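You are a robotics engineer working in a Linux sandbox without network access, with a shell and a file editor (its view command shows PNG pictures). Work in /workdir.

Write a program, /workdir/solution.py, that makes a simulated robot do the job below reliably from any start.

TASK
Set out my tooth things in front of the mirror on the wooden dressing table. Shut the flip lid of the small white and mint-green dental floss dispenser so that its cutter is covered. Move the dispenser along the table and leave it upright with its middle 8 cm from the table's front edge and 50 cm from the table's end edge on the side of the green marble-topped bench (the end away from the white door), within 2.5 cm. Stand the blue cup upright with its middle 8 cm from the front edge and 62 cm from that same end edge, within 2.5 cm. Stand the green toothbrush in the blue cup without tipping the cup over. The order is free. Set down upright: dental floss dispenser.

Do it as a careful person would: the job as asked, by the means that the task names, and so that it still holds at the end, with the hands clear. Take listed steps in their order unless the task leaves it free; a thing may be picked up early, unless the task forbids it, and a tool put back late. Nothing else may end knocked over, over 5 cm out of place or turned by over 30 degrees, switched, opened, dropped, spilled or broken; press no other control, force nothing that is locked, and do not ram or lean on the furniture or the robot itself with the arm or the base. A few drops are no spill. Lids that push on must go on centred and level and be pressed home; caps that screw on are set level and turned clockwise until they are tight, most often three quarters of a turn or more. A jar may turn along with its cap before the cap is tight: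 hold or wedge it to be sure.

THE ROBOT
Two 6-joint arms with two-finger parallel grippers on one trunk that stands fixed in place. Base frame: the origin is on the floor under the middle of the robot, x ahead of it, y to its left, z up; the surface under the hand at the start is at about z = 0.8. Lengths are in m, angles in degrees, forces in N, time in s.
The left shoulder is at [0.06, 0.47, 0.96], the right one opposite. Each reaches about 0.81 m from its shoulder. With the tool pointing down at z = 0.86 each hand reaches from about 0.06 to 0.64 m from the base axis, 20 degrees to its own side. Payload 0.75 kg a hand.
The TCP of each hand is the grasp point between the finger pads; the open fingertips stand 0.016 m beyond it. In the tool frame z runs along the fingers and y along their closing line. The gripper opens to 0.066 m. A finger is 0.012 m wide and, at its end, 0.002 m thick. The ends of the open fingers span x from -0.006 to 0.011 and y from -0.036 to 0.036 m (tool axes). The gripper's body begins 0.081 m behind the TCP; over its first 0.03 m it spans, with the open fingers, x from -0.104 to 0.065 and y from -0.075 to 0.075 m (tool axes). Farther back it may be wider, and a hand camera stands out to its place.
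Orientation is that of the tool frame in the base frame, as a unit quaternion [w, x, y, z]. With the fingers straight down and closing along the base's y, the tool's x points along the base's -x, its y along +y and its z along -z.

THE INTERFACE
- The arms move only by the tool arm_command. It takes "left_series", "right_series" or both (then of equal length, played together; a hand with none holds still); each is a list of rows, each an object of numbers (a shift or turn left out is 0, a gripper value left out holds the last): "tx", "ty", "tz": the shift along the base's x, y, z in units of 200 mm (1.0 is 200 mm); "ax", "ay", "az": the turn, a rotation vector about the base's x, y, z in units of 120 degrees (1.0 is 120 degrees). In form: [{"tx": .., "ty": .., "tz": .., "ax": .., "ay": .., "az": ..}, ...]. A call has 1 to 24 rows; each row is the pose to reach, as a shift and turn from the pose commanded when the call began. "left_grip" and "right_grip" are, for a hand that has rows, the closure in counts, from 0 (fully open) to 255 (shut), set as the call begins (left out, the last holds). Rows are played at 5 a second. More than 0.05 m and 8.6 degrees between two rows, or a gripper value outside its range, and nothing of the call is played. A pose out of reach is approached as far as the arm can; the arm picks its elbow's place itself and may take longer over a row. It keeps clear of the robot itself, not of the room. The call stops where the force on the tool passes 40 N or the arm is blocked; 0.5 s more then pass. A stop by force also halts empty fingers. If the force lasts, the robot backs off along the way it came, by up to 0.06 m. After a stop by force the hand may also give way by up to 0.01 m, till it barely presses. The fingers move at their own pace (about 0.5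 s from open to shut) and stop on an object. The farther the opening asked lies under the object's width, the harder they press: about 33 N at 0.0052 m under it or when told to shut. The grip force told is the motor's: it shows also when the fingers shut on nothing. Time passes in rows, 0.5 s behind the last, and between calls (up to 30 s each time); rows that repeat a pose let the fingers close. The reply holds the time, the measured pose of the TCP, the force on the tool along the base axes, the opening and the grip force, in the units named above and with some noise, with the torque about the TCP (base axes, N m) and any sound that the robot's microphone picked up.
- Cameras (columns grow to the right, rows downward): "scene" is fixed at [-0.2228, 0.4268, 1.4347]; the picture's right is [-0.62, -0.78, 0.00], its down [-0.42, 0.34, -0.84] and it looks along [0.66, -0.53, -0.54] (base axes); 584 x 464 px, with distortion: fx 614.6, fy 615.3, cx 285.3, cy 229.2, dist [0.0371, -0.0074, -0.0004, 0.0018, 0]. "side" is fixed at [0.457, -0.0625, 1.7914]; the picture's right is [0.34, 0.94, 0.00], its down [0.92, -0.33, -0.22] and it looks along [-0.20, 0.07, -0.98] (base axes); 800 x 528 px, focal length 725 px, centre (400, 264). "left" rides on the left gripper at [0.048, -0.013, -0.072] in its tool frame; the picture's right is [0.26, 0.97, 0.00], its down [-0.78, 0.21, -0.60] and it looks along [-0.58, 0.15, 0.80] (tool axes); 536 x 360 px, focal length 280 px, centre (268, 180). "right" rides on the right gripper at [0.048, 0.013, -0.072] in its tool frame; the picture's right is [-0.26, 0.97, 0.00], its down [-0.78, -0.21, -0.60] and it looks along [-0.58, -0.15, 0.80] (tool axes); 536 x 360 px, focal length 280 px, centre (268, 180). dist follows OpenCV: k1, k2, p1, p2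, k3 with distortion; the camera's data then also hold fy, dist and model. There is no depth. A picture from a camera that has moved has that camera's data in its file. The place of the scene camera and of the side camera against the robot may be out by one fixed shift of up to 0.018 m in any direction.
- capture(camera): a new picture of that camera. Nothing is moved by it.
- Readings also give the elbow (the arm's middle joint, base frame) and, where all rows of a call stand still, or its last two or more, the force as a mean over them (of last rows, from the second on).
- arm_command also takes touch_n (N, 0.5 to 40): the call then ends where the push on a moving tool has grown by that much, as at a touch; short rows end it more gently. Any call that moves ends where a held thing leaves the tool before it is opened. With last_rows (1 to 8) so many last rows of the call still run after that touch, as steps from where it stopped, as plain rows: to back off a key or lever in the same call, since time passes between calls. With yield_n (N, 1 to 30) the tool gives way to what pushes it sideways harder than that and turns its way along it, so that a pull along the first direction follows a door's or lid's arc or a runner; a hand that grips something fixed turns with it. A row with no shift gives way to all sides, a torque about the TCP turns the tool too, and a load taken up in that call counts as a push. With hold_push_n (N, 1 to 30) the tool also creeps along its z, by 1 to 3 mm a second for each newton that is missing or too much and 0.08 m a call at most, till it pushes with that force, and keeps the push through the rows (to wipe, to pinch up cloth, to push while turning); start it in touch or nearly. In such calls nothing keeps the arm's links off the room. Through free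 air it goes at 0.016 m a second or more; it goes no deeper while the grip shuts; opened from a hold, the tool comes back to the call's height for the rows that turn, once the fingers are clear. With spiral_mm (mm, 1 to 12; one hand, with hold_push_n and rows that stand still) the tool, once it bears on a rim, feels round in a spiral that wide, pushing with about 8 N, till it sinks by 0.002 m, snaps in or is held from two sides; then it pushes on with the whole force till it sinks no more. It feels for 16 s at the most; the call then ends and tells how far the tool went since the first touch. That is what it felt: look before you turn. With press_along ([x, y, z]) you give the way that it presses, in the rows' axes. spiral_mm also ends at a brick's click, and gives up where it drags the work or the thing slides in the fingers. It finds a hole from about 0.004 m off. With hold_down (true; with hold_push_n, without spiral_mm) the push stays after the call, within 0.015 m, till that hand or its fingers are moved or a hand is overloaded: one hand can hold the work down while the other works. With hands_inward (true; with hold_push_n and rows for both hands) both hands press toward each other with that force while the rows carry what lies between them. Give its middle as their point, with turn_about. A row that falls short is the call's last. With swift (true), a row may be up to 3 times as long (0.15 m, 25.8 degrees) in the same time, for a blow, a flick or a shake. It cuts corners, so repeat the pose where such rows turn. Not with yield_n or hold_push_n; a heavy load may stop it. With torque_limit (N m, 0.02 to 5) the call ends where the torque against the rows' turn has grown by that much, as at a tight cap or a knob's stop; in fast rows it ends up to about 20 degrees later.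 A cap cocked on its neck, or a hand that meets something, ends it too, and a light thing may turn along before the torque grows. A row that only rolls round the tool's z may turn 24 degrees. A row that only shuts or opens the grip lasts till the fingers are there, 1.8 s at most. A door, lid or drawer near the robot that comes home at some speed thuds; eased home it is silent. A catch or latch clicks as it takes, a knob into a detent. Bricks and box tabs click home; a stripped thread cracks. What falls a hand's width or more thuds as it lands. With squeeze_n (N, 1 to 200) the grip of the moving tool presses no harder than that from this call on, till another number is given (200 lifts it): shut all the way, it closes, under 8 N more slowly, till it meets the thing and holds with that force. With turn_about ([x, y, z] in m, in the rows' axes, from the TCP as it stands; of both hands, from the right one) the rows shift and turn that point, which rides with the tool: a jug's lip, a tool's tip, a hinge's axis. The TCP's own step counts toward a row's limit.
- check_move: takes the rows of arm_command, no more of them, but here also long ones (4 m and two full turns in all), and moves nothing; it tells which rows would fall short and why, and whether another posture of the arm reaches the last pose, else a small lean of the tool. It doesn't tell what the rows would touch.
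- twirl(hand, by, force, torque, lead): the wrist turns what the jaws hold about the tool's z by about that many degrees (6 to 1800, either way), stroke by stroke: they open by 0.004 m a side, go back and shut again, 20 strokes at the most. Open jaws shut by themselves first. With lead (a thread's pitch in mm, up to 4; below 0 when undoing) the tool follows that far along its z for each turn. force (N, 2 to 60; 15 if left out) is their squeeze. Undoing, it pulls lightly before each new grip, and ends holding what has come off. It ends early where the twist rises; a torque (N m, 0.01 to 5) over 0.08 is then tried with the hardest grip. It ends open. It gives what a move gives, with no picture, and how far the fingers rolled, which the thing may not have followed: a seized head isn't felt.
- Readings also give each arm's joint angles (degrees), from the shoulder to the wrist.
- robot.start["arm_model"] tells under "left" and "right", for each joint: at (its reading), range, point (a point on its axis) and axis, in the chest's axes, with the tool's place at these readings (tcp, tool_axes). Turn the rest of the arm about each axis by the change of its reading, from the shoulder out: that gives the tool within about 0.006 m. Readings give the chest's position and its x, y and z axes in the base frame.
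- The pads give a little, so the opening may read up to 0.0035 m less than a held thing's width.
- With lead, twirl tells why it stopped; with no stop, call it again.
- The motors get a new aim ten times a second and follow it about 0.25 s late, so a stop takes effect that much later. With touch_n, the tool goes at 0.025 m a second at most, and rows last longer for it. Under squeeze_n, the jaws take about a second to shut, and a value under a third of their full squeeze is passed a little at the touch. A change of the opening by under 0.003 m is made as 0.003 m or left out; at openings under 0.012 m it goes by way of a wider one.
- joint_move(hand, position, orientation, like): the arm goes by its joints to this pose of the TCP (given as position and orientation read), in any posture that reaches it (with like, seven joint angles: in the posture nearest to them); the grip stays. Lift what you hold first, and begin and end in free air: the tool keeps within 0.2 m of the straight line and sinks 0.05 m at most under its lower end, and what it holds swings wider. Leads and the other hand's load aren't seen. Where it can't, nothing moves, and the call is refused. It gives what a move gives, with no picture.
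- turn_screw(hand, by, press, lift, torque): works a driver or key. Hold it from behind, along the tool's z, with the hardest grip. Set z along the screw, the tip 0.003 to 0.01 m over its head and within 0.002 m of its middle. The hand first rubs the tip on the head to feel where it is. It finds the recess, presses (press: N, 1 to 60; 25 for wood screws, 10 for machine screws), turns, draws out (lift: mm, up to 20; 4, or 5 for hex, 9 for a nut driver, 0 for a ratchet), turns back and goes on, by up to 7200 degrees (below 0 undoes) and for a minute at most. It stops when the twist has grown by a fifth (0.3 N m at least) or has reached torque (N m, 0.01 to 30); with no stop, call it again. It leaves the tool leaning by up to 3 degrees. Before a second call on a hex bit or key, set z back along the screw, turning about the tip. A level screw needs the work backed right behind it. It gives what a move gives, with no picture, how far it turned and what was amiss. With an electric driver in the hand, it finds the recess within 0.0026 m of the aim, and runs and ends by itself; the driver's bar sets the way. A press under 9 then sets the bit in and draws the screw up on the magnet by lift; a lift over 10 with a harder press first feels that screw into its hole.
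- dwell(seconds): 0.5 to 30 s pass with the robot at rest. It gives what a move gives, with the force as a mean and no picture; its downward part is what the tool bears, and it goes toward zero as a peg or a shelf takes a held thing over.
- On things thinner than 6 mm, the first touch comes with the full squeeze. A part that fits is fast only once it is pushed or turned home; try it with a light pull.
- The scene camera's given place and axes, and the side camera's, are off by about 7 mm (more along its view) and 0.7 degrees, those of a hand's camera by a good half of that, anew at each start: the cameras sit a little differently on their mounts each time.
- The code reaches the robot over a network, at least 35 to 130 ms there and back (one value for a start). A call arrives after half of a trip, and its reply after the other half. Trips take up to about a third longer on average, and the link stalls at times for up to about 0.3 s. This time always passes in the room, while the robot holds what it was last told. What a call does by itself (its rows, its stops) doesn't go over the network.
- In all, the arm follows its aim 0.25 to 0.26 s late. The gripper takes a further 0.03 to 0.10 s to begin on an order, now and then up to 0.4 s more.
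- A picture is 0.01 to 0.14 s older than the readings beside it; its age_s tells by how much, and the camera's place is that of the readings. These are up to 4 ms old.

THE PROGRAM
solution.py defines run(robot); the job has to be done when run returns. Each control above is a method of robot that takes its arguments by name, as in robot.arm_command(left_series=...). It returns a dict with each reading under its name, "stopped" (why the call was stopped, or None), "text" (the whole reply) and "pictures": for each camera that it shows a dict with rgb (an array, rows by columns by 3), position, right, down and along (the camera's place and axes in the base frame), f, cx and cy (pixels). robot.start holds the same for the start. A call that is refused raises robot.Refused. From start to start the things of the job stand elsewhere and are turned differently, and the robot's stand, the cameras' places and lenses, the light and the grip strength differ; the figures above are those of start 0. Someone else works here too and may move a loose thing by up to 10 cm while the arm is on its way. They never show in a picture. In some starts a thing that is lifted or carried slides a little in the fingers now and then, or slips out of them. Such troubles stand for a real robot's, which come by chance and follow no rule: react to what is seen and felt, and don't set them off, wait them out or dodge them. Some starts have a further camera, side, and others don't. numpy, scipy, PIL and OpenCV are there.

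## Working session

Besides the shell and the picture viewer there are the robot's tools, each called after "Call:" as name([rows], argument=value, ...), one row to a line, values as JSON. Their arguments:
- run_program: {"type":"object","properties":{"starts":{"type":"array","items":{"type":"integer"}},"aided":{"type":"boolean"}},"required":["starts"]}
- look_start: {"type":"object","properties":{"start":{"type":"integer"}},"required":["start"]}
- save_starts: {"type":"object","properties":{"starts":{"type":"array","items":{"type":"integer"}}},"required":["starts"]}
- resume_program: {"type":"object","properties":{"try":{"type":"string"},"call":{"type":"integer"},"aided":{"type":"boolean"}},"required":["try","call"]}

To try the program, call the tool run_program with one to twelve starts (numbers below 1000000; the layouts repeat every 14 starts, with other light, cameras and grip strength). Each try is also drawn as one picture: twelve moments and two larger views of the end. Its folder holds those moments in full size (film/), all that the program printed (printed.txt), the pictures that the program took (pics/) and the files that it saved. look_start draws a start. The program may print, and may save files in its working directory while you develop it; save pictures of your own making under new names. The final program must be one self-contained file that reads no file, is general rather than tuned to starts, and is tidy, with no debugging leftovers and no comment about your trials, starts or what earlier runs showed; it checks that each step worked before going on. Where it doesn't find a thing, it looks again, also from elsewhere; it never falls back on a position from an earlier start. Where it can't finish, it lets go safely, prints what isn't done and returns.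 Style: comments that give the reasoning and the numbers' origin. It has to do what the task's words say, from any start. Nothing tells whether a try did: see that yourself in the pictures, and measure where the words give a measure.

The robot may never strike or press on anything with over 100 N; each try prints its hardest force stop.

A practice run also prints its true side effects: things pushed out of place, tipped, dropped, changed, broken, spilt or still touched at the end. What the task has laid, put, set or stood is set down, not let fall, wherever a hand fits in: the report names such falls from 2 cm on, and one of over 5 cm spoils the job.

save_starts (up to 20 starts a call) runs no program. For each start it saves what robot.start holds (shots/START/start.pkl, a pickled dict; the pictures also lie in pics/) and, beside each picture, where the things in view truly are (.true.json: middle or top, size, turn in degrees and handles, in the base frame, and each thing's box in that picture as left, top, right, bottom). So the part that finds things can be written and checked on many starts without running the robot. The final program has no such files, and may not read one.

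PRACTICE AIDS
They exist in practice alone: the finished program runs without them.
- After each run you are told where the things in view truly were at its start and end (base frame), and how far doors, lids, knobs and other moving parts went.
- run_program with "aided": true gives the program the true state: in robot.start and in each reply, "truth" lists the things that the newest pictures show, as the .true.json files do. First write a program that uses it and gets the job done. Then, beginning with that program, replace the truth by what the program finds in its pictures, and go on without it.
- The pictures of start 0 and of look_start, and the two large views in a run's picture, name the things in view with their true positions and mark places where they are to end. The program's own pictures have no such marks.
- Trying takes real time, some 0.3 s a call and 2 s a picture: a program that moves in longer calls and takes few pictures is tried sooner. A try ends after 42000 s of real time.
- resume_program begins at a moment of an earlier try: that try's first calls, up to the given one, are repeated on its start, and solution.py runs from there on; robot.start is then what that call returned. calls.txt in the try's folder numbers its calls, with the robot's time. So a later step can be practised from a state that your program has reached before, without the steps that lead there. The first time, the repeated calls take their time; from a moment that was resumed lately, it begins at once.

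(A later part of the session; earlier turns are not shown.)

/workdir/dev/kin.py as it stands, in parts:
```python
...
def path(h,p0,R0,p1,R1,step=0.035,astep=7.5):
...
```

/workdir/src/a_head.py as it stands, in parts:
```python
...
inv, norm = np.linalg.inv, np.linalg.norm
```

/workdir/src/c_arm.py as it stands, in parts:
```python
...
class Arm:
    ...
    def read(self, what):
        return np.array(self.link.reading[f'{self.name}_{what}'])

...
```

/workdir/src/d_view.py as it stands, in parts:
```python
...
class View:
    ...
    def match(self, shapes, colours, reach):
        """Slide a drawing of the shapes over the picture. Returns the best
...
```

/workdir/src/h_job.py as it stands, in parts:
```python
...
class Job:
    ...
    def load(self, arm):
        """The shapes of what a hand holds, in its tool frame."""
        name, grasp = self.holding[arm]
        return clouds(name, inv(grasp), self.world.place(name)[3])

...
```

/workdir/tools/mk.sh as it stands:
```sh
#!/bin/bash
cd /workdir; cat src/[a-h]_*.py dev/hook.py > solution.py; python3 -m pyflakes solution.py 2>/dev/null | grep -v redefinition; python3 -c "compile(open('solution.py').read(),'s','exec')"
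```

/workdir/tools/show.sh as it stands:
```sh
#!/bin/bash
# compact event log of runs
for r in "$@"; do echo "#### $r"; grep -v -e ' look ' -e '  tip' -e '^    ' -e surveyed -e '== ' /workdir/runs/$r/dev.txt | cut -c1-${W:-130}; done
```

View /workdir/view/a.png

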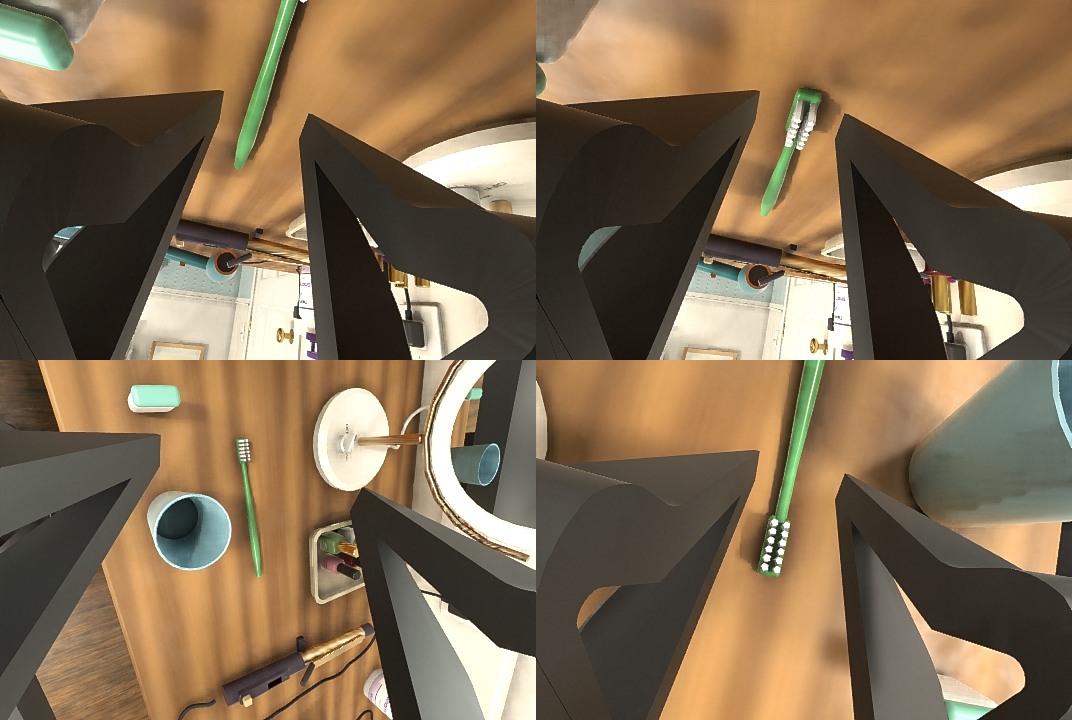

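```bash
cd /workdir; bash tools/mk.sh; cat src/d_view.py; cat tools/replay.py; ls -d runs/*/ | while read d; do [ -f $d/log.pkl ] && echo -n "$(basename $d) "; done
```

```text
# ---------------------------------------------------------------- pictures

def sample(image, pixels):
    pixels = np.atleast_2d(pixels).astype(np.float32)
    flat = pixels.reshape(-1, pixels.shape[-2], 2)
    values = cv2.remap(image, flat[..., 0], flat[..., 1], cv2.INTER_LINEAR, borderMode=cv2.BORDER_CONSTANT)
    return values.reshape(pixels.shape[:-1] + image.shape[2:])


def camera_pose(picture):
    pose = shift(*picture['position'])
    axes = np.array([picture['right'], picture['down'], picture['along']]).T
    pose[:3, :3] = Rotation.from_matrix(axes).as_matrix()
    return pose


class View:
    """A picture, with how well each pixel fits each colour of the job."""

    def __init__(self, picture):
        self.picture, self.rgb, self.focal = picture, picture['rgb'], picture['f']
        self.middle = np.array([picture['cx'], picture['cy']]) - 0.5
        self.pose = camera_pose(picture)
        self.seen = np.ones(self.rgb.shape[:2], np.float32)
        self.smooth = cv2.GaussianBlur(self.rgb.astype(np.float32), (0, 0), 0.8)

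    def read_colours(self, things):
        """Colour ratios are taken against those of the table's wood, which cancels the
        light and the camera's cast. "Pale" runs from wood (0) to white (1), "tint"
        from there towards green; the bounds come from the things' clusters."""
        r, g, b = cv2.split(np.log(self.smooth + 6))
        ratios = np.dstack([r - g, b - g, g])
        rows, columns = np.nonzero(self.seen * ~self.cover(things, 8))
        x, y, _ = self.on_level(np.c_[columns, rows], TABLE).T
        top = (abs(x - 0.42) < 0.11) & (abs(y - 0.05) < 0.5)        # within the robot's reach, this is table
        ratios_seen = ratios[rows, columns]
        usual = np.median(ratios_seen[top] if top.sum() > 2000 else ratios.reshape(-1, 3), axis=0)
        red, blue, self.light = cv2.split(ratios - usual)
        pale, tint = (0.79 * blue - 0.61 * red) / 0.46, -0.79 * red - 0.61 * blue
        self.colour = {
            'any': np.clip(np.maximum(pale, abs(tint) / 0.4), 0, 1),
            'white': ramp(pale, 0.3, 0.55) * ramp(abs(tint), 0.13, 0.06) * ramp(self.light, -0.6, -0.2),
            'blue': ramp(pale, 0.6, 0.9) * ramp(tint, 0.02, 0.07) * ramp(tint, 0.38, 0.28),
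            'mint': ramp(pale, 0.6, 0.9) * ramp(tint, 0.04, 0.14) * ramp(tint, 0.55, 0.45) * ramp(self.light, -0.3, 0.1),
            'green': ramp(tint, 0.2, 0.4) * ramp(pale, 1.5, 1.2)}
        self.colour['lid'] = np.maximum(self.colour['mint'], ramp(self.smooth[..., 1], 235, 250))    # may be burnt out
        self.colour['not wood'] = ramp(self.colour['any'], 0.25, 0.5)        # a sheen on the table makes white read low
        self.colour['bright'] = self.colour['any'] * ramp(self.light, -0.8, -0.4)

    def project(self, points):
        local = (points - self.pose[:3, 3]) @ self.pose[:3, :3]
        return self.focal * local[..., :2] / np.maximum(local[..., 2:], 0.004) + self.middle

    def on_level(self, pixels, height):
        rays = np.insert((pixels - self.middle) / self.focal, 2, 1, axis=-1) @ self.pose[:3, :3].T
        return self.pose[:3, 3] + rays * (height - self.pose[2, 3]) / np.minimum(rays[..., 2:], -1e-3)

    def cover(self, shapes, margin):
        """The pixels that these convex shapes cover."""
        mask = np.zeros(self.seen.shape, np.uint8)
        for points in shapes:
            if ((points - self.pose[:3, 3]) @ self.pose[:3, 2]).max() > 0.004:
                fill(mask, self.project(points), 1)
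        return cv2.dilate(mask, np.ones((2 * margin + 1,) * 2, np.uint8)) > 0

    def hide(self, shapes, margin):
        self.seen[self.cover(shapes, margin)] = 0

    def along(self, colour, points, slack):
        """The shares of some points that are in view, and that have this colour within so many pixels."""
        pixels = self.project(points)
        seen = sample(self.seen, pixels)
        coloured = sample(cv2.dilate(self.colour[colour] * self.seen, np.ones((2 * slack + 1,) * 2, np.uint8)), pixels)
        return seen.mean(-1), (seen * coloured).mean(-1)

    def steps(self, insides, part, pixels, normals, reach):
        """How far along each normal an edge lies, and whether there is one.
        insides[part] lists the maps of which one should fall off at that part's edge."""
        t = np.arange(-reach - 3, reach + 3.1, 0.5)
        lines = pixels[:, None] + normals[:, None] * t[:, None]
        row, kernel = np.arange(len(pixels)), np.r_[np.ones(6), 0, -np.ones(6)][None] / 6
        falls = [[cv2.filter2D(sample(inside, lines), -1, kernel) for inside in maps] for maps in insides]
        fall = np.max(falls, axis=1)[part, row]
        free = cv2.blur(sample(self.seen, lines), (13, 1)) > 0.99
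        best = (free * fall * (1 - 0.3 * abs(t) / reach))[:, 6:-6].argmax(1) + 6
        found = (fall[row, best] > 0.3) & (best > 6) & (best < len(t) - 7) & free[row, best - 1] & free[row, best + 1]
        # The colour maps saturate, so the exact place is taken from the picture's own gradient.
        weight = (np.gradient(sample(self.smooth, lines), axis=1) ** 2).sum(2)
        weight = weight * np.exp(-((t - t[best, None]) / 2) ** 2) + 1e-9
        return (weight * t).sum(1) / weight.sum(1), found

    def outline(self, shapes):
        """Points on the outer outline of convex shapes, as blends of their
        corners (two indices and a share), with the outward normals, pixels and shapes' numbers."""
        hulls, found, first = [], [], 0
        for points in shapes:
            u = self.project(points)
            hull = cv2.convexHull(u.astype(np.float32), returnPoints=False)[:, 0]
            edges = u[np.roll(hull, -1)] - u[hull]
            lengths = norm(edges, axis=1) + 1e-9
            normals = edges[:, ::-1] * (1, -1) / lengths[:, None]
            ends, count = np.cumsum(lengths), int(np.clip(lengths.sum() / 3, 16, 110))
            along = (np.arange(count) + 0.5) * ends[-1] / count
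            k = np.searchsorted(ends, along)
            share = (1 - (ends[k] - along) / lengths[k])[:, None]
            found.append([first + hull[k], first + np.roll(hull, -1)[k], share, normals[k],
                          u[hull[k]] + share * edges[k], np.full(count, len(found))])
            hulls.append((normals, (normals * u[hull]).sum(1)))
            first += len(points)
        for i, entry in enumerate(found):
            outside = np.ones(len(entry[0]), bool)
            for normals, limits in hulls[:i] + hulls[i + 1:]:
                outside &= ((entry[4] + 2 * entry[3]) @ normals.T - limits).max(1) > 0
            found[i] = [column[outside] for column in entry]
        return [np.concatenate(column) for column in zip(*found)]

    def match(self, shapes, colours, reach):
        """Slide a drawing of the shapes over the picture. Returns the best
        score (1: each part has its colour, and nothing round it has) and its shift in pixels."""
        pixels = [self.project(points) for points in shapes]
        low = np.floor(np.vstack(pixels).min(0)).astype(int) - 6
        size = np.ceil(np.vstack(pixels).max(0)).astype(int) + 7 - low
        if size.max() > 700:
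            return -1.0, np.zeros(2)
        labels = np.zeros(size[::-1], np.uint8)
        for i in np.argsort([-norm(points.mean(0) - self.pose[:3, 3]) for points in shapes]):
            fill(labels, pixels[i] - low, int(i) + 1)
        near = cv2.dilate(labels, np.ones((3, 3), np.uint8)) > 0
        move = np.float32([[1, 0, reach - low[0]], [0, 1, reach - low[1]]])
        score, total = 0, 1e-6
        for i, colour in enumerate(colours):
            inside = np.uint8(labels == i + 1)
            ring = cv2.dilate(inside, np.ones((11, 11), np.uint8)) * ~near
            pattern = np.float32(inside / max(inside.sum(), 1) - ring / max(ring.sum(), 1))
            window = cv2.warpAffine((self.colour[colour] - 0.5) * self.seen, move, tuple((size + 2 * reach).tolist()))
            score += np.sqrt(inside.sum()) * cv2.matchTemplate(window, pattern, cv2.TM_CCORR)
            total += np.sqrt(inside.sum())
        _, best, _, at = cv2.minMaxLoc(score / total)
        return best, np.array(at) - reach


def fill(image, pixels, value):
    hull = cv2.convexHull(np.round(np.clip(pixels, -9e3, 9e3) * 8).astype(np.int32))
    cv2.fillConvexPoly(image, hull, value, shift=3)


def refine(misses, x, mean, covariance, active, scale, noise):
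    """One robust least-squares step under a Gaussian prior; misses(x) is in pixels."""
    miss = misses(x)
    slopes = np.zeros((len(miss), len(x)))
    for i in active:
        slopes[:, i] = (misses(x + 1e-6 * (np.arange(len(x)) == i)) - miss) * 1e6
    prior, step = inv(covariance), np.zeros(len(x))
    for _ in range(6):
        weight = 1 / (1 + ((miss + slopes @ step) / scale) ** 2) / noise ** 2
        information = prior + slopes.T @ (slopes * weight[:, None])
        step = -np.linalg.solve(information, slopes.T @ (weight * miss) + prior @ (x - mean))
    return x + step, inv(information), miss + slopes @ step


def fit_outline(view, colours, whole, model, x, mean, covariance, active, reaches=(9, 6, 4, 3, 3)):
    """Fit the outline of model(x), a list of convex shapes, to the picture.
    Returns x, its covariance, and the shares of the outline in view and matched."""
    for reach in reaches:
        a, b, share, normals, pixels, part = view.outline(model(x))
        offsets, found = view.steps([(view.colour[whole], view.colour[own]) for own in colours], part, pixels, normals, reach)
        targets = (pixels * normals).sum(1) + offsets

        def misses(x):
            u = view.project(np.vstack(model(x)))
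            return (((u[a] * (1 - share) + u[b] * share) * normals).sum(1) - targets)[found]

        # Neighbouring points err together, so each counts as if it were 3 px off.
        x, spread, miss = refine(misses, x, mean, covariance, active, max(reach / 4, 0.7), 3.0)
    in_view = (sample(view.seen, pixels + 4 * normals) * sample(view.seen, pixels - 4 * normals) > 0.99).sum()
    return x, spread, in_view / len(pixels), (abs(miss) < 1.5).sum() / max(in_view, 1)


def true_mount(view, mount, gap):
    """Where a hand camera really sits in the tool frame, told by the fingers' edges in its view."""
    dark = np.clip(1.6 - 1.3 * view.smooth[..., 1] / np.percentile(view.smooth[..., 1], 65), 0, 1)
    share = np.linspace(0.1, 0.9, 16)[:, None, None]
    corners = both_fingers(FINGER_EDGES, gap)
    points = np.vstack([(c[:-1] * (1 - share) + c[1:] * share).reshape(-1, 3) for c in corners])
    along = np.vstack([np.tile(-side * np.diff(c, axis=0), (16, 1)) for side, c in zip((-1, 1), corners)])

    def project(x, points):
        view.pose = mount @ nudge(x)
        return view.project(points)

    x, covariance = np.zeros(6), np.diag([0.004] * 3 + [rad(0.4)] * 3) ** 2    # the stated mounting errors
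    for reach in (45, 30, 16, 8, 4, 3):
        pixels = project(x, points)
        normals = (project(x, points + 0.01 * along) - pixels)[:, ::-1] * (1, -1)
        normals /= norm(normals, axis=1)[:, None]
        offsets, found = view.steps([[dark]], 0, pixels, normals, reach)
        x, _, miss = refine(lambda x: (((project(x, points) - pixels) * normals).sum(1) - offsets)[found],
                            x, np.zeros(6), covariance, range(6), max(reach / 5, 0.5), 1.0)
    say('mount', x[:3] * 1000, (abs(miss) < 1.5).sum() / len(points))  #DEV
    if (abs(miss) < 1.5).sum() < 0.6 * len(points):     # one finger alone would give half
        raise Trouble('the fingers cannot be made out')
    return mount @ nudge(x)


# replay single looks of a run:  replay.py RUN call [call ...]
import sys,glob,pickle
exec(''.join(open(f).read() for f in sorted(glob.glob('/workdir/src/[a-h]_*.py'))))
sys.path.insert(0,'/workdir/tools');from mont import mont
np.set_printoptions(precision=2,suppress=True,linewidth=220)
_cache={}
def say(*a): pass
def take(W,arm):
    v=W.shoot(arm);v.pose=W.mounts[arm];v.hide(both_fingers(FINGER,v.gap)+both_fingers(KNUCKLE,v.gap),2);v.pose=W.camera(v,W.x,False);v.read_colours([p for n in W.known for p in W.shapes(n)]);return v
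class Fake:
    def __init__(s,start): s.start=start
    def capture(s,camera): return s.reply
def load(run):
    if run not in _cache:
        LOG=pickle.load(open(f'/workdir/runs/{run}/log.pkl','rb'));ST=pickle.load(open(f'/workdir/runs/{run}/states.pkl','rb'))
        job=Job(Fake(LOG[0][2]));_cache[run]=LOG,ST,job
        n=next(i for i,(c,kw,o) in enumerate(LOG) if 'squeeze_n' in kw)
        for a in job.arms:
            vs=[View(o['pictures'][a.name]) for c,kw,o in LOG[:n] if c=='capture' and kw['camera']==a.name]
            vs[0].gap=OPEN;job.world.find_mount(a,vs)
    return _cache[run]
def at(run,i):
    LOG,ST,job=load(run)
    job.link.reading=dict(LOG[0][2])
    for k in range(1,i): job.link.reading.update(LOG[k][2])
    W=job.world;s=ST[i];W.x=s['x'].copy();W.covariance=s['covariance'].copy();W.known=set(s['known']);W.in_cup=s['in_cup']
    for a in job.arms: a.offsets=W.x[W.SLOT[a.name]]
    job.link.robot.reply=LOG[i][2]
    arm=job.arms[LOG[i][1]['camera']=='right']
    return job,W,arm
def truth(run,i):
    LOG=load(run)[0];T={}
    for k in range(i+1): T.update({t['name']:t for t in LOG[k][2].get('truth',[]) or []})
    return T
def draw(view,shapes,col=(0,0,255),im=None):
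    im=np.ascontiguousarray(view.rgb[:,:,::-1]) if im is None else im
    for s in shapes:
        if ((s-view.pose[:3,3])@view.pose[:3,2]).min()>0.004:
            h=cv2.convexHull(np.round(view.project(s)*8).astype(np.int32));cv2.polylines(im,[h],True,col,1,cv2.LINE_AA,3)
    return im
def maps(v):
    c=v.colour;s=0.35+0.65*v.seen[...,None]
    return [np.uint8(np.dstack([c['any']*s[...,0],c['any']*s[...,0],np.maximum(c['any']*s[...,0],0.3*(1-v.seen))])*255),np.uint8(np.dstack([c['blue'],np.maximum(c['green'],c['mint']*.6),c['white']])*255*s)]
if __name__=='__main__':
    ims=[]
    for a in sys.argv[1:]:
        if 'start' in a: run=a;continue
        job,W,arm=at(run,int(a))
        v=take(W,arm);im=draw(v,[s for n in W.known for s in W.shapes(n)]);ims+=[im]+maps(v)
        job,W,arm=at(run,int(a))
        _s=World.sight
        def sight(self,view,name):
            r=_s(self,view,name);print(a,name,r,np.array(self.info)[:3].tolist() and np.array(self.info)[:3]);return r
        World.sight=sight;v=W.look(arm);World.sight=_s;print(list(v.shows),W.known)
    mont(ims,'/workdir/view/a.png',3)
002_start0 005_start0 005_start2 005_start8 006_start0 007_start0 008_start0 009_start0 009_start21 009_start38 010_start2 010_start8 011_start11 011_start2 011_start5 011_start8 012_start0 012_start11 012_start2 012_start5 013_start0 013_start11 013_start2 013_start5 016_start1 016_start10 016_start12 016_start3 016_start4 016_start6 016_start7 016_start9 017_start61 017_start63 017_start64 017_start66 017_start69 017_start71 018_start72 018_start73 018_start74 018_start76 018_start79 018_start82 018_start85 018_start91 019_start70 019_start75 019_start78 019_start80 020_start70 020_start80 020_start84 020_start87 020_start89 020_start93 021_start89 021_start93 021_start94 021_start95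 021_start96 021_start97 023_start105 025_start104 026_start106 027_start104 028_start106 
```

Call:
run_program(starts=[114], aided=true)

```text
start 114: the program ran to its end; ended at 456 s after 317 calls; force stops 0; side effects: none; picture: runs/030_start114/film.png
truly, at the start (base frame, m): dental floss box lid middle [0.352, -0.013, 0.842], turned to 110.0 degrees (shut 0.0, open 130.0); dental floss box middle [0.36, 0.001, 0.818], turned 149.0 degrees; dressing table top [0.362, -0.06, 0.8], turned -90.0 degrees; rinse cup middle [0.408, -0.091, 0.843], turned 111.0 degrees; toothbrush middle [0.443, 0.114, 0.808], turned 92.0 degrees; curling iron switch middle [0.396, -0.23, 0.841], slid to 0.0 (shut 0.0, open 0.022); curling iron middle [0.513, -0.23, 0.821], turned 0.0 degrees; mirror face middle [0.623, 0.1, 1.035], turned to 0.0 degrees (shut 0.0, open 40.0); nail polish bottle cap middle [0.574, -0.078, 0.855], turned -85.0 degrees; curling iron clamp middle [0.546, -0.23, 0.844], turned to -0.0 degrees (shut 0.0, open 25.0); nail polish bottle cap middle [0.574, -0.042, 0.855], turned -82.0 degrees; hair wax jar lid middle [0.4, 0.382, 0.843], turned -91.0 degrees; nail polish bottle middle [0.574, -0.078, 0.825], turned -85.0 degrees; nail polish bottle middle [0.574, -0.042, 0.825], turned -82.0 degrees; hair wax jar middle [0.4, 0.382, 0.823], turned -91.0 degrees; nail polish bottle cap middle [0.61, -0.078, 0.855], turned -81.0 degrees
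truly, at the end (base frame, m): dental floss box lid middle [0.35, 0.155, 0.842], turned to -0.0 degrees (shut 0.0, open 130.0); dental floss box middle [0.35, 0.155, 0.818], turned 0.0 degrees; dressing table top [0.362, -0.06, 0.8], turned -90.0 degrees; rinse cup middle [0.352, 0.038, 0.843], turned 111.0 degrees; toothbrush middle [0.375, 0.043, 0.889], turned 12.0 degrees; lipstick cap middle [0.36, 0.52, 0.847], turned -94.0 degrees; hair wax jar lid middle [0.4, 0.382, 0.843], turned -91.0 degrees; lipstick cap middle [0.391, 0.521, 0.847], turned -89.0 degrees; lipstick middle [0.36, 0.52, 0.832], turned -94.0 degrees; hair wax jar middle [0.4, 0.382, 0.823], turned -91.0 degrees; lipstick cap middle [0.42, 0.52, 0.847], turned -84.0 degrees; claw hair clip jaw middle [0.396, 0.462, 0.815], turned to -0.0 degrees (shut 0.0, open 38.0); lipstick middle [0.391, 0.521, 0.832], turned -89.0 degrees; hair dryer switch middle [0.393, -0.556, 0.843], slid to -0.0 (shut 0.0, open 0.024); claw hair clip middle [0.416, 0.461, 0.822], turned -92.0 degrees; lipstick middle [0.42, 0.52, 0.832], turned -84.0 degrees
truly, parts that move: dental floss box lid turns from 0 (shut) to 130 (open) degrees: 110 at the start, -0 to 110.1 on the way, -0 at the end; curling iron switch slides from 0 (shut) to 22 (open) mm: 0 at the start, 0 to 0 on the way, 0 at the end; mirror face turns from 0 (shut) to 40 (open) degrees: 0 at the start, 0 to 0 on the way, 0 at the end; curling iron clamp turns from 0 (shut) to 25 (open) degrees: -0 at the start, -0 to -0 on the way, -0 at the end; hair dryer switch slides from 0 (shut) to 24 (open) mm: -0 at the start, -0 to -0 on the way, -0 at the end; lighted mirror dial turns from 0 (shut) to 120 (open) degrees: 0 at the start, 0 to 0 on the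 way, 0 at the end; center dresser drawer slides from 0 (shut) to 328 (open) mm: 0 at the start, 0 to 0 on the way, 0 at the end; heated roller set switch slides from 0 (shut) to 16 (open) mm: 0 at the start, 0 to 0 on the way, 0 at the end
The tooth things are set out.
```

```bash
cd /workdir; cat > tools/moves.py <<'E'
# mover events in aided logs: thing jumps while no hand holds it
import sys,glob,pickle,numpy as np,os
N=('rinse cup','dental floss box','toothbrush')
for d in sorted(glob.glob('runs/0[123]*')):
    if not os.path.exists(d+'/log.pkl') or int(d[5:8])<int(sys.argv[1]): continue
    L=pickle.load(open(d+'/log.pkl','rb'));R={};last={};closed={}
    for i,(c,kw,o) in enumerate(L):
        R.update(o)
        if any(R[s+'_finger_force']>5 and R[s+'_finger_gap']>0.001 for s in('left','right')): last={}
        for t in o.get('truth',[]) or []:
            if t['name'] in N:
                p=np.array(t['centre']);H=np.array([R['left_position'],R['right_position']])
                if t['name'] in last:
                    q,j,H0,t0,yaw=last[t['name']]
                    if np.linalg.norm(p-q)>0.015: print(d[5:],t['name'][:6],'calls',j,i,'t %.0f-%.0f'%(t0,R['t']),'by',((p-q)*1000).round(),'yaw',yaw,t['yaw'],'hand dist',np.linalg.norm(H0-q,axis=1).min().round(3),np.linalg.norm(H-q,axis=1).min().round(3))
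                last[t['name']]=p,i,H,R['t'],t['yaw']
E
timeout 560 python3 tools/moves.py 16; W=170 bash tools/show.sh 030_start114
```

```text
016_start1 toothb calls 276 277 t 364-369 by [ -6. -27.   0.] yaw -80.0 -81.0 hand dist 0.478 0.062
016_start1 toothb calls 277 278 t 369-370 by [-14. -63.   0.] yaw -81.0 -82.0 hand dist 0.059 0.058
016_start10 toothb calls 161 162 t 267-268 by [ 14. -94.   0.] yaw 89.0 89.0 hand dist 0.057 0.057
016_start4 rinse  calls 38 39 t 80-87 by [ 30. -55.   0.] yaw -58.0 -57.0 hand dist 0.243 0.122
017_start64 rinse  calls 41 42 t 66-69 by [57.  7.  0.] yaw 27.0 28.0 hand dist 0.166 0.139
017_start71 rinse  calls 273 274 t 318-321 by [-60.  17.   0.] yaw -164.0 -164.0 hand dist 0.157 0.11
018_start76 toothb calls 162 163 t 232-233 by [35. 82.  0.] yaw 96.0 95.0 hand dist 0.087 0.085
019_start70 dental calls 101 102 t 163-164 by [-18.   1. -26.] yaw 121.0 133.0 hand dist 0.013 0.013
019_start70 toothb calls 243 244 t 352-353 by [ 125.  -31. -150.] yaw 42.0 64.0 hand dist 0.029 0.029
019_start75 dental calls 146 147 t 218-219 by [ -9. -13. -24.] yaw 0.0 -11.0 hand dist 0.014 0.014
019_start78 dental calls 72 73 t 118-119 by [ -6.   9. -15.] yaw 155.0 172.0 hand dist 0.012 0.012
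019_start80 rinse  calls 262 263 t 388-390 by [  4.  -6. -22.] yaw -10.0 -10.0 hand dist 0.043 0.045
019_start80 rinse  calls 264 265 t 391-393 by [ -3. -47. -15.] yaw -10.0 0.0 hand dist 0.066 0.102
019_start80 toothb calls 310 311 t 466-466 by [-20.  59.   0.] yaw 90.0 91.0 hand dist 0.081 0.08
019_start80 toothb calls 370 371 t 563-564 by [ -11.    2. -112.] yaw 18.0 29.0 hand dist 0.037 0.037
020_start80 toothb calls 251 252 t 374-375 by [-13.  -9.   0.] yaw -25.0 -45.0 hand dist 0.018 0.018
020_start87 toothb calls 93 94 t 144-146 by [ 34. -47.   0.] yaw -3.0 -4.0 hand dist 0.099 0.078
020_start93 toothb calls 189 190 t 272-273 by [-50. -15.   0.] yaw -180.0 -179.0 hand dist 0.074 0.043
021_start94 toothb calls 225 226 t 317-318 by [ -5. -84.   0.] yaw 90.0 90.0 hand dist 0.093 0.092
023_start105 rinse  calls 172 173 t 234-235 by [ 2. 78.  0.] yaw -1.0 0.0 hand dist 0.114 0.102
030_start114 dental calls 132 133 t 188-189 by [  0. -17. -11.] yaw 180.0 -180.0 hand dist 0.014 0.014
#### 030_start114
[33] mount [ 1.4  6.3  6.2] 1.0
[55] mount [-3.5  0.0  0.6] 1.0
[55] edge 0.27000000000000013 78.37395703792572
[55] edge 0.6600000000000003 48.12662672996521
[55] plan dispenser 1s left head -120 tilt 15 to [ 350.0  160.0  818.0  180.0] lift 14
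[71] grip left dispenser gap 0.0391 err [-0.2  1.2  0.5]
[101] grip left dispenser gap 0.0389 err [ 1.6  0.8 -1.0]
[135] plan dispenser 1s left head -90 tilt 42 to [ 360.0  120.0  818.0    0.0] lift 14
[149] grip left dispenser gap 0.0391 err [-0.1  0.6 -1.1]
[186] grip right dispenser gap 0.0389 err [-0.9 -0.2  0.4]
[207] HEARD click
[216] plan dispenser 1s left head 92 tilt 0 to [ 350.0  160.0  818.0    0.0] lift 14
[233] grip left dispenser gap 0.0391 err [ 1.8 -1.2  2.9]
[245] plan cup 0s right head 60 tilt 4 to [ 350.0   40.0  800.0    0.0] lift 14
[261] grip right cup gap 0.0034 err [ 0.6  1.1  1.1]
[272] plan brush 2s left head -88 tilt 30 to [ 371.5   44.7  895.4   15.0] lift None
[287] grip left brush gap 0.0101 err [ 2.6  2.0 -0.2]
[292] true_grasp [ 0.0  0.0  1.0  1.0  1.0]  ['cup'] dist 0.27 mid off [-0.4  4.5  1.6]
[308] standing False 0.0 [0.375, 0.043, 0.889] 12.0 60
[315] standing True 1.0 [0.375, 0.043, 0.889] 12.0 60
[317] END []
```

```bash
cd /workdir; python3 - <<'E'
import glob,re,collections
C=collections.Counter()
for f in sorted(glob.glob('runs/0[23]*/dev.txt')+glob.glob('runs/01[89]*/dev.txt')):
    L=open(f).read().split('\n')
    for i,l in enumerate(L):
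        m=re.match(r'\[\d+\] grip (\w+) (\w+)',l)
        if m:
            looks=[x for x in L[max(i-6,0):i] if f' look {m[1]}' in x][-2:]
            ok=tuple(f'{m[2]} [' in x for x in looks);C[m[2],ok]+=1
            if not all(ok): print(f[5:-8],m[2],ok,[x.split()[0] for x in looks],end='; ')
print();print(*sorted(C.items()),sep='\n')
E
```

```text
018_start85 brush (True, False) ['[212]', '[214]']; 019_start70 brush (False, False) ['[278]', '[280]']; 019_start70 brush (False, False) ['[302]', '[304]']; 020_start89 dispenser (False, True) ['[234]', '[243]']; 021_start89 dispenser (True, False) ['[62]', '[64]']; 021_start94 brush (True, False) ['[237]', '[239]']; 021_start95 brush (True, False) ['[192]', '[194]']; 021_start97 brush (True, False) ['[216]', '[218]']; 
(('brush', (False, False)), 2)
(('brush', (True, False)), 4)
(('brush', (True, True)), 37)
(('cup', (True, True)), 33)
(('dispenser', (False, True)), 1)
(('dispenser', (True, False)), 1)
(('dispenser', (True, True)), 78)
```

```bash
cd /workdir; python3 tools/replay.py 018_start85 214 021_start94 239 021_start95 194 021_start97 218 021_start89 64 019_start70 280 | grep -v "cup False\|^$"
```

```text
214 dispenser False [[ 0.36  0.65  0.17  0.36  0.06  3.14 -0.12  0.  ]
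 [ 0.39  0.14  0.19  0.37  0.06  5.25 -0.    1.57]
 [ 0.36  0.02  0.16  0.38  0.07  2.1   1.92 -1.4 ]]
214 brush False [[ 0.54  0.81 -1.    0.44  0.09  4.89  0.09  0.  ]
 [ 0.59  0.69  0.31  0.44  0.08  4.89  0.18 -0.  ]
 [ 0.58  0.74  0.32  0.44  0.08  4.89 -0.06 -0.  ]]
[] {'cup', 'brush', 'dispenser'}
239 dispenser False []
239 brush False [[ 0.41  0.87 -1.    0.49 -0.02  1.58 -0.09  0.  ]
 [ 0.41  0.87 -1.    0.49 -0.02  1.58 -0.09 -0.  ]]
[] {'cup', 'brush', 'dispenser'}
194 dispenser False []
 [ 0.25  0.39  0.16  0.32 -0.11  2.71  0.    1.46]
 [ 0.21  0.3   0.15  0.35  0.02  0.22  0.    1.51]]
194 brush True [[0.55 0.91 0.38 0.44 0.09 4.33 0.08 0.  ]]
['brush'] {'cup', 'dispenser', 'brush'}
218 dispenser False []
218 brush False [[ 0.53  0.92 -1.    0.44  0.1   4.34  0.08  0.  ]
 [ 0.56  0.74 -1.    0.44  0.09  4.35  0.1  -0.  ]
 [ 0.56  0.74 -1.    0.44  0.09  4.35  0.1  -0.  ]]
[] {'cup', 'dispenser', 'brush'}
64 dispenser False [[ 1.    0.63  0.37  0.35 -0.11  4.11  1.86 -0.  ]
 [ 1.    0.53  0.44  0.38 -0.12  0.95  1.85 -0.  ]
 [ 1.    0.66  0.44  0.39 -0.14  0.88  2.35 -0.  ]]
64 brush False []
[] {'dispenser', 'cup', 'brush'}
280 dispenser False []
280 brush True [[0.35 0.93 0.34 0.52 0.06 1.17 0.04 0.  ]]
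['brush'] {'cup', 'dispenser', 'brush'}
```

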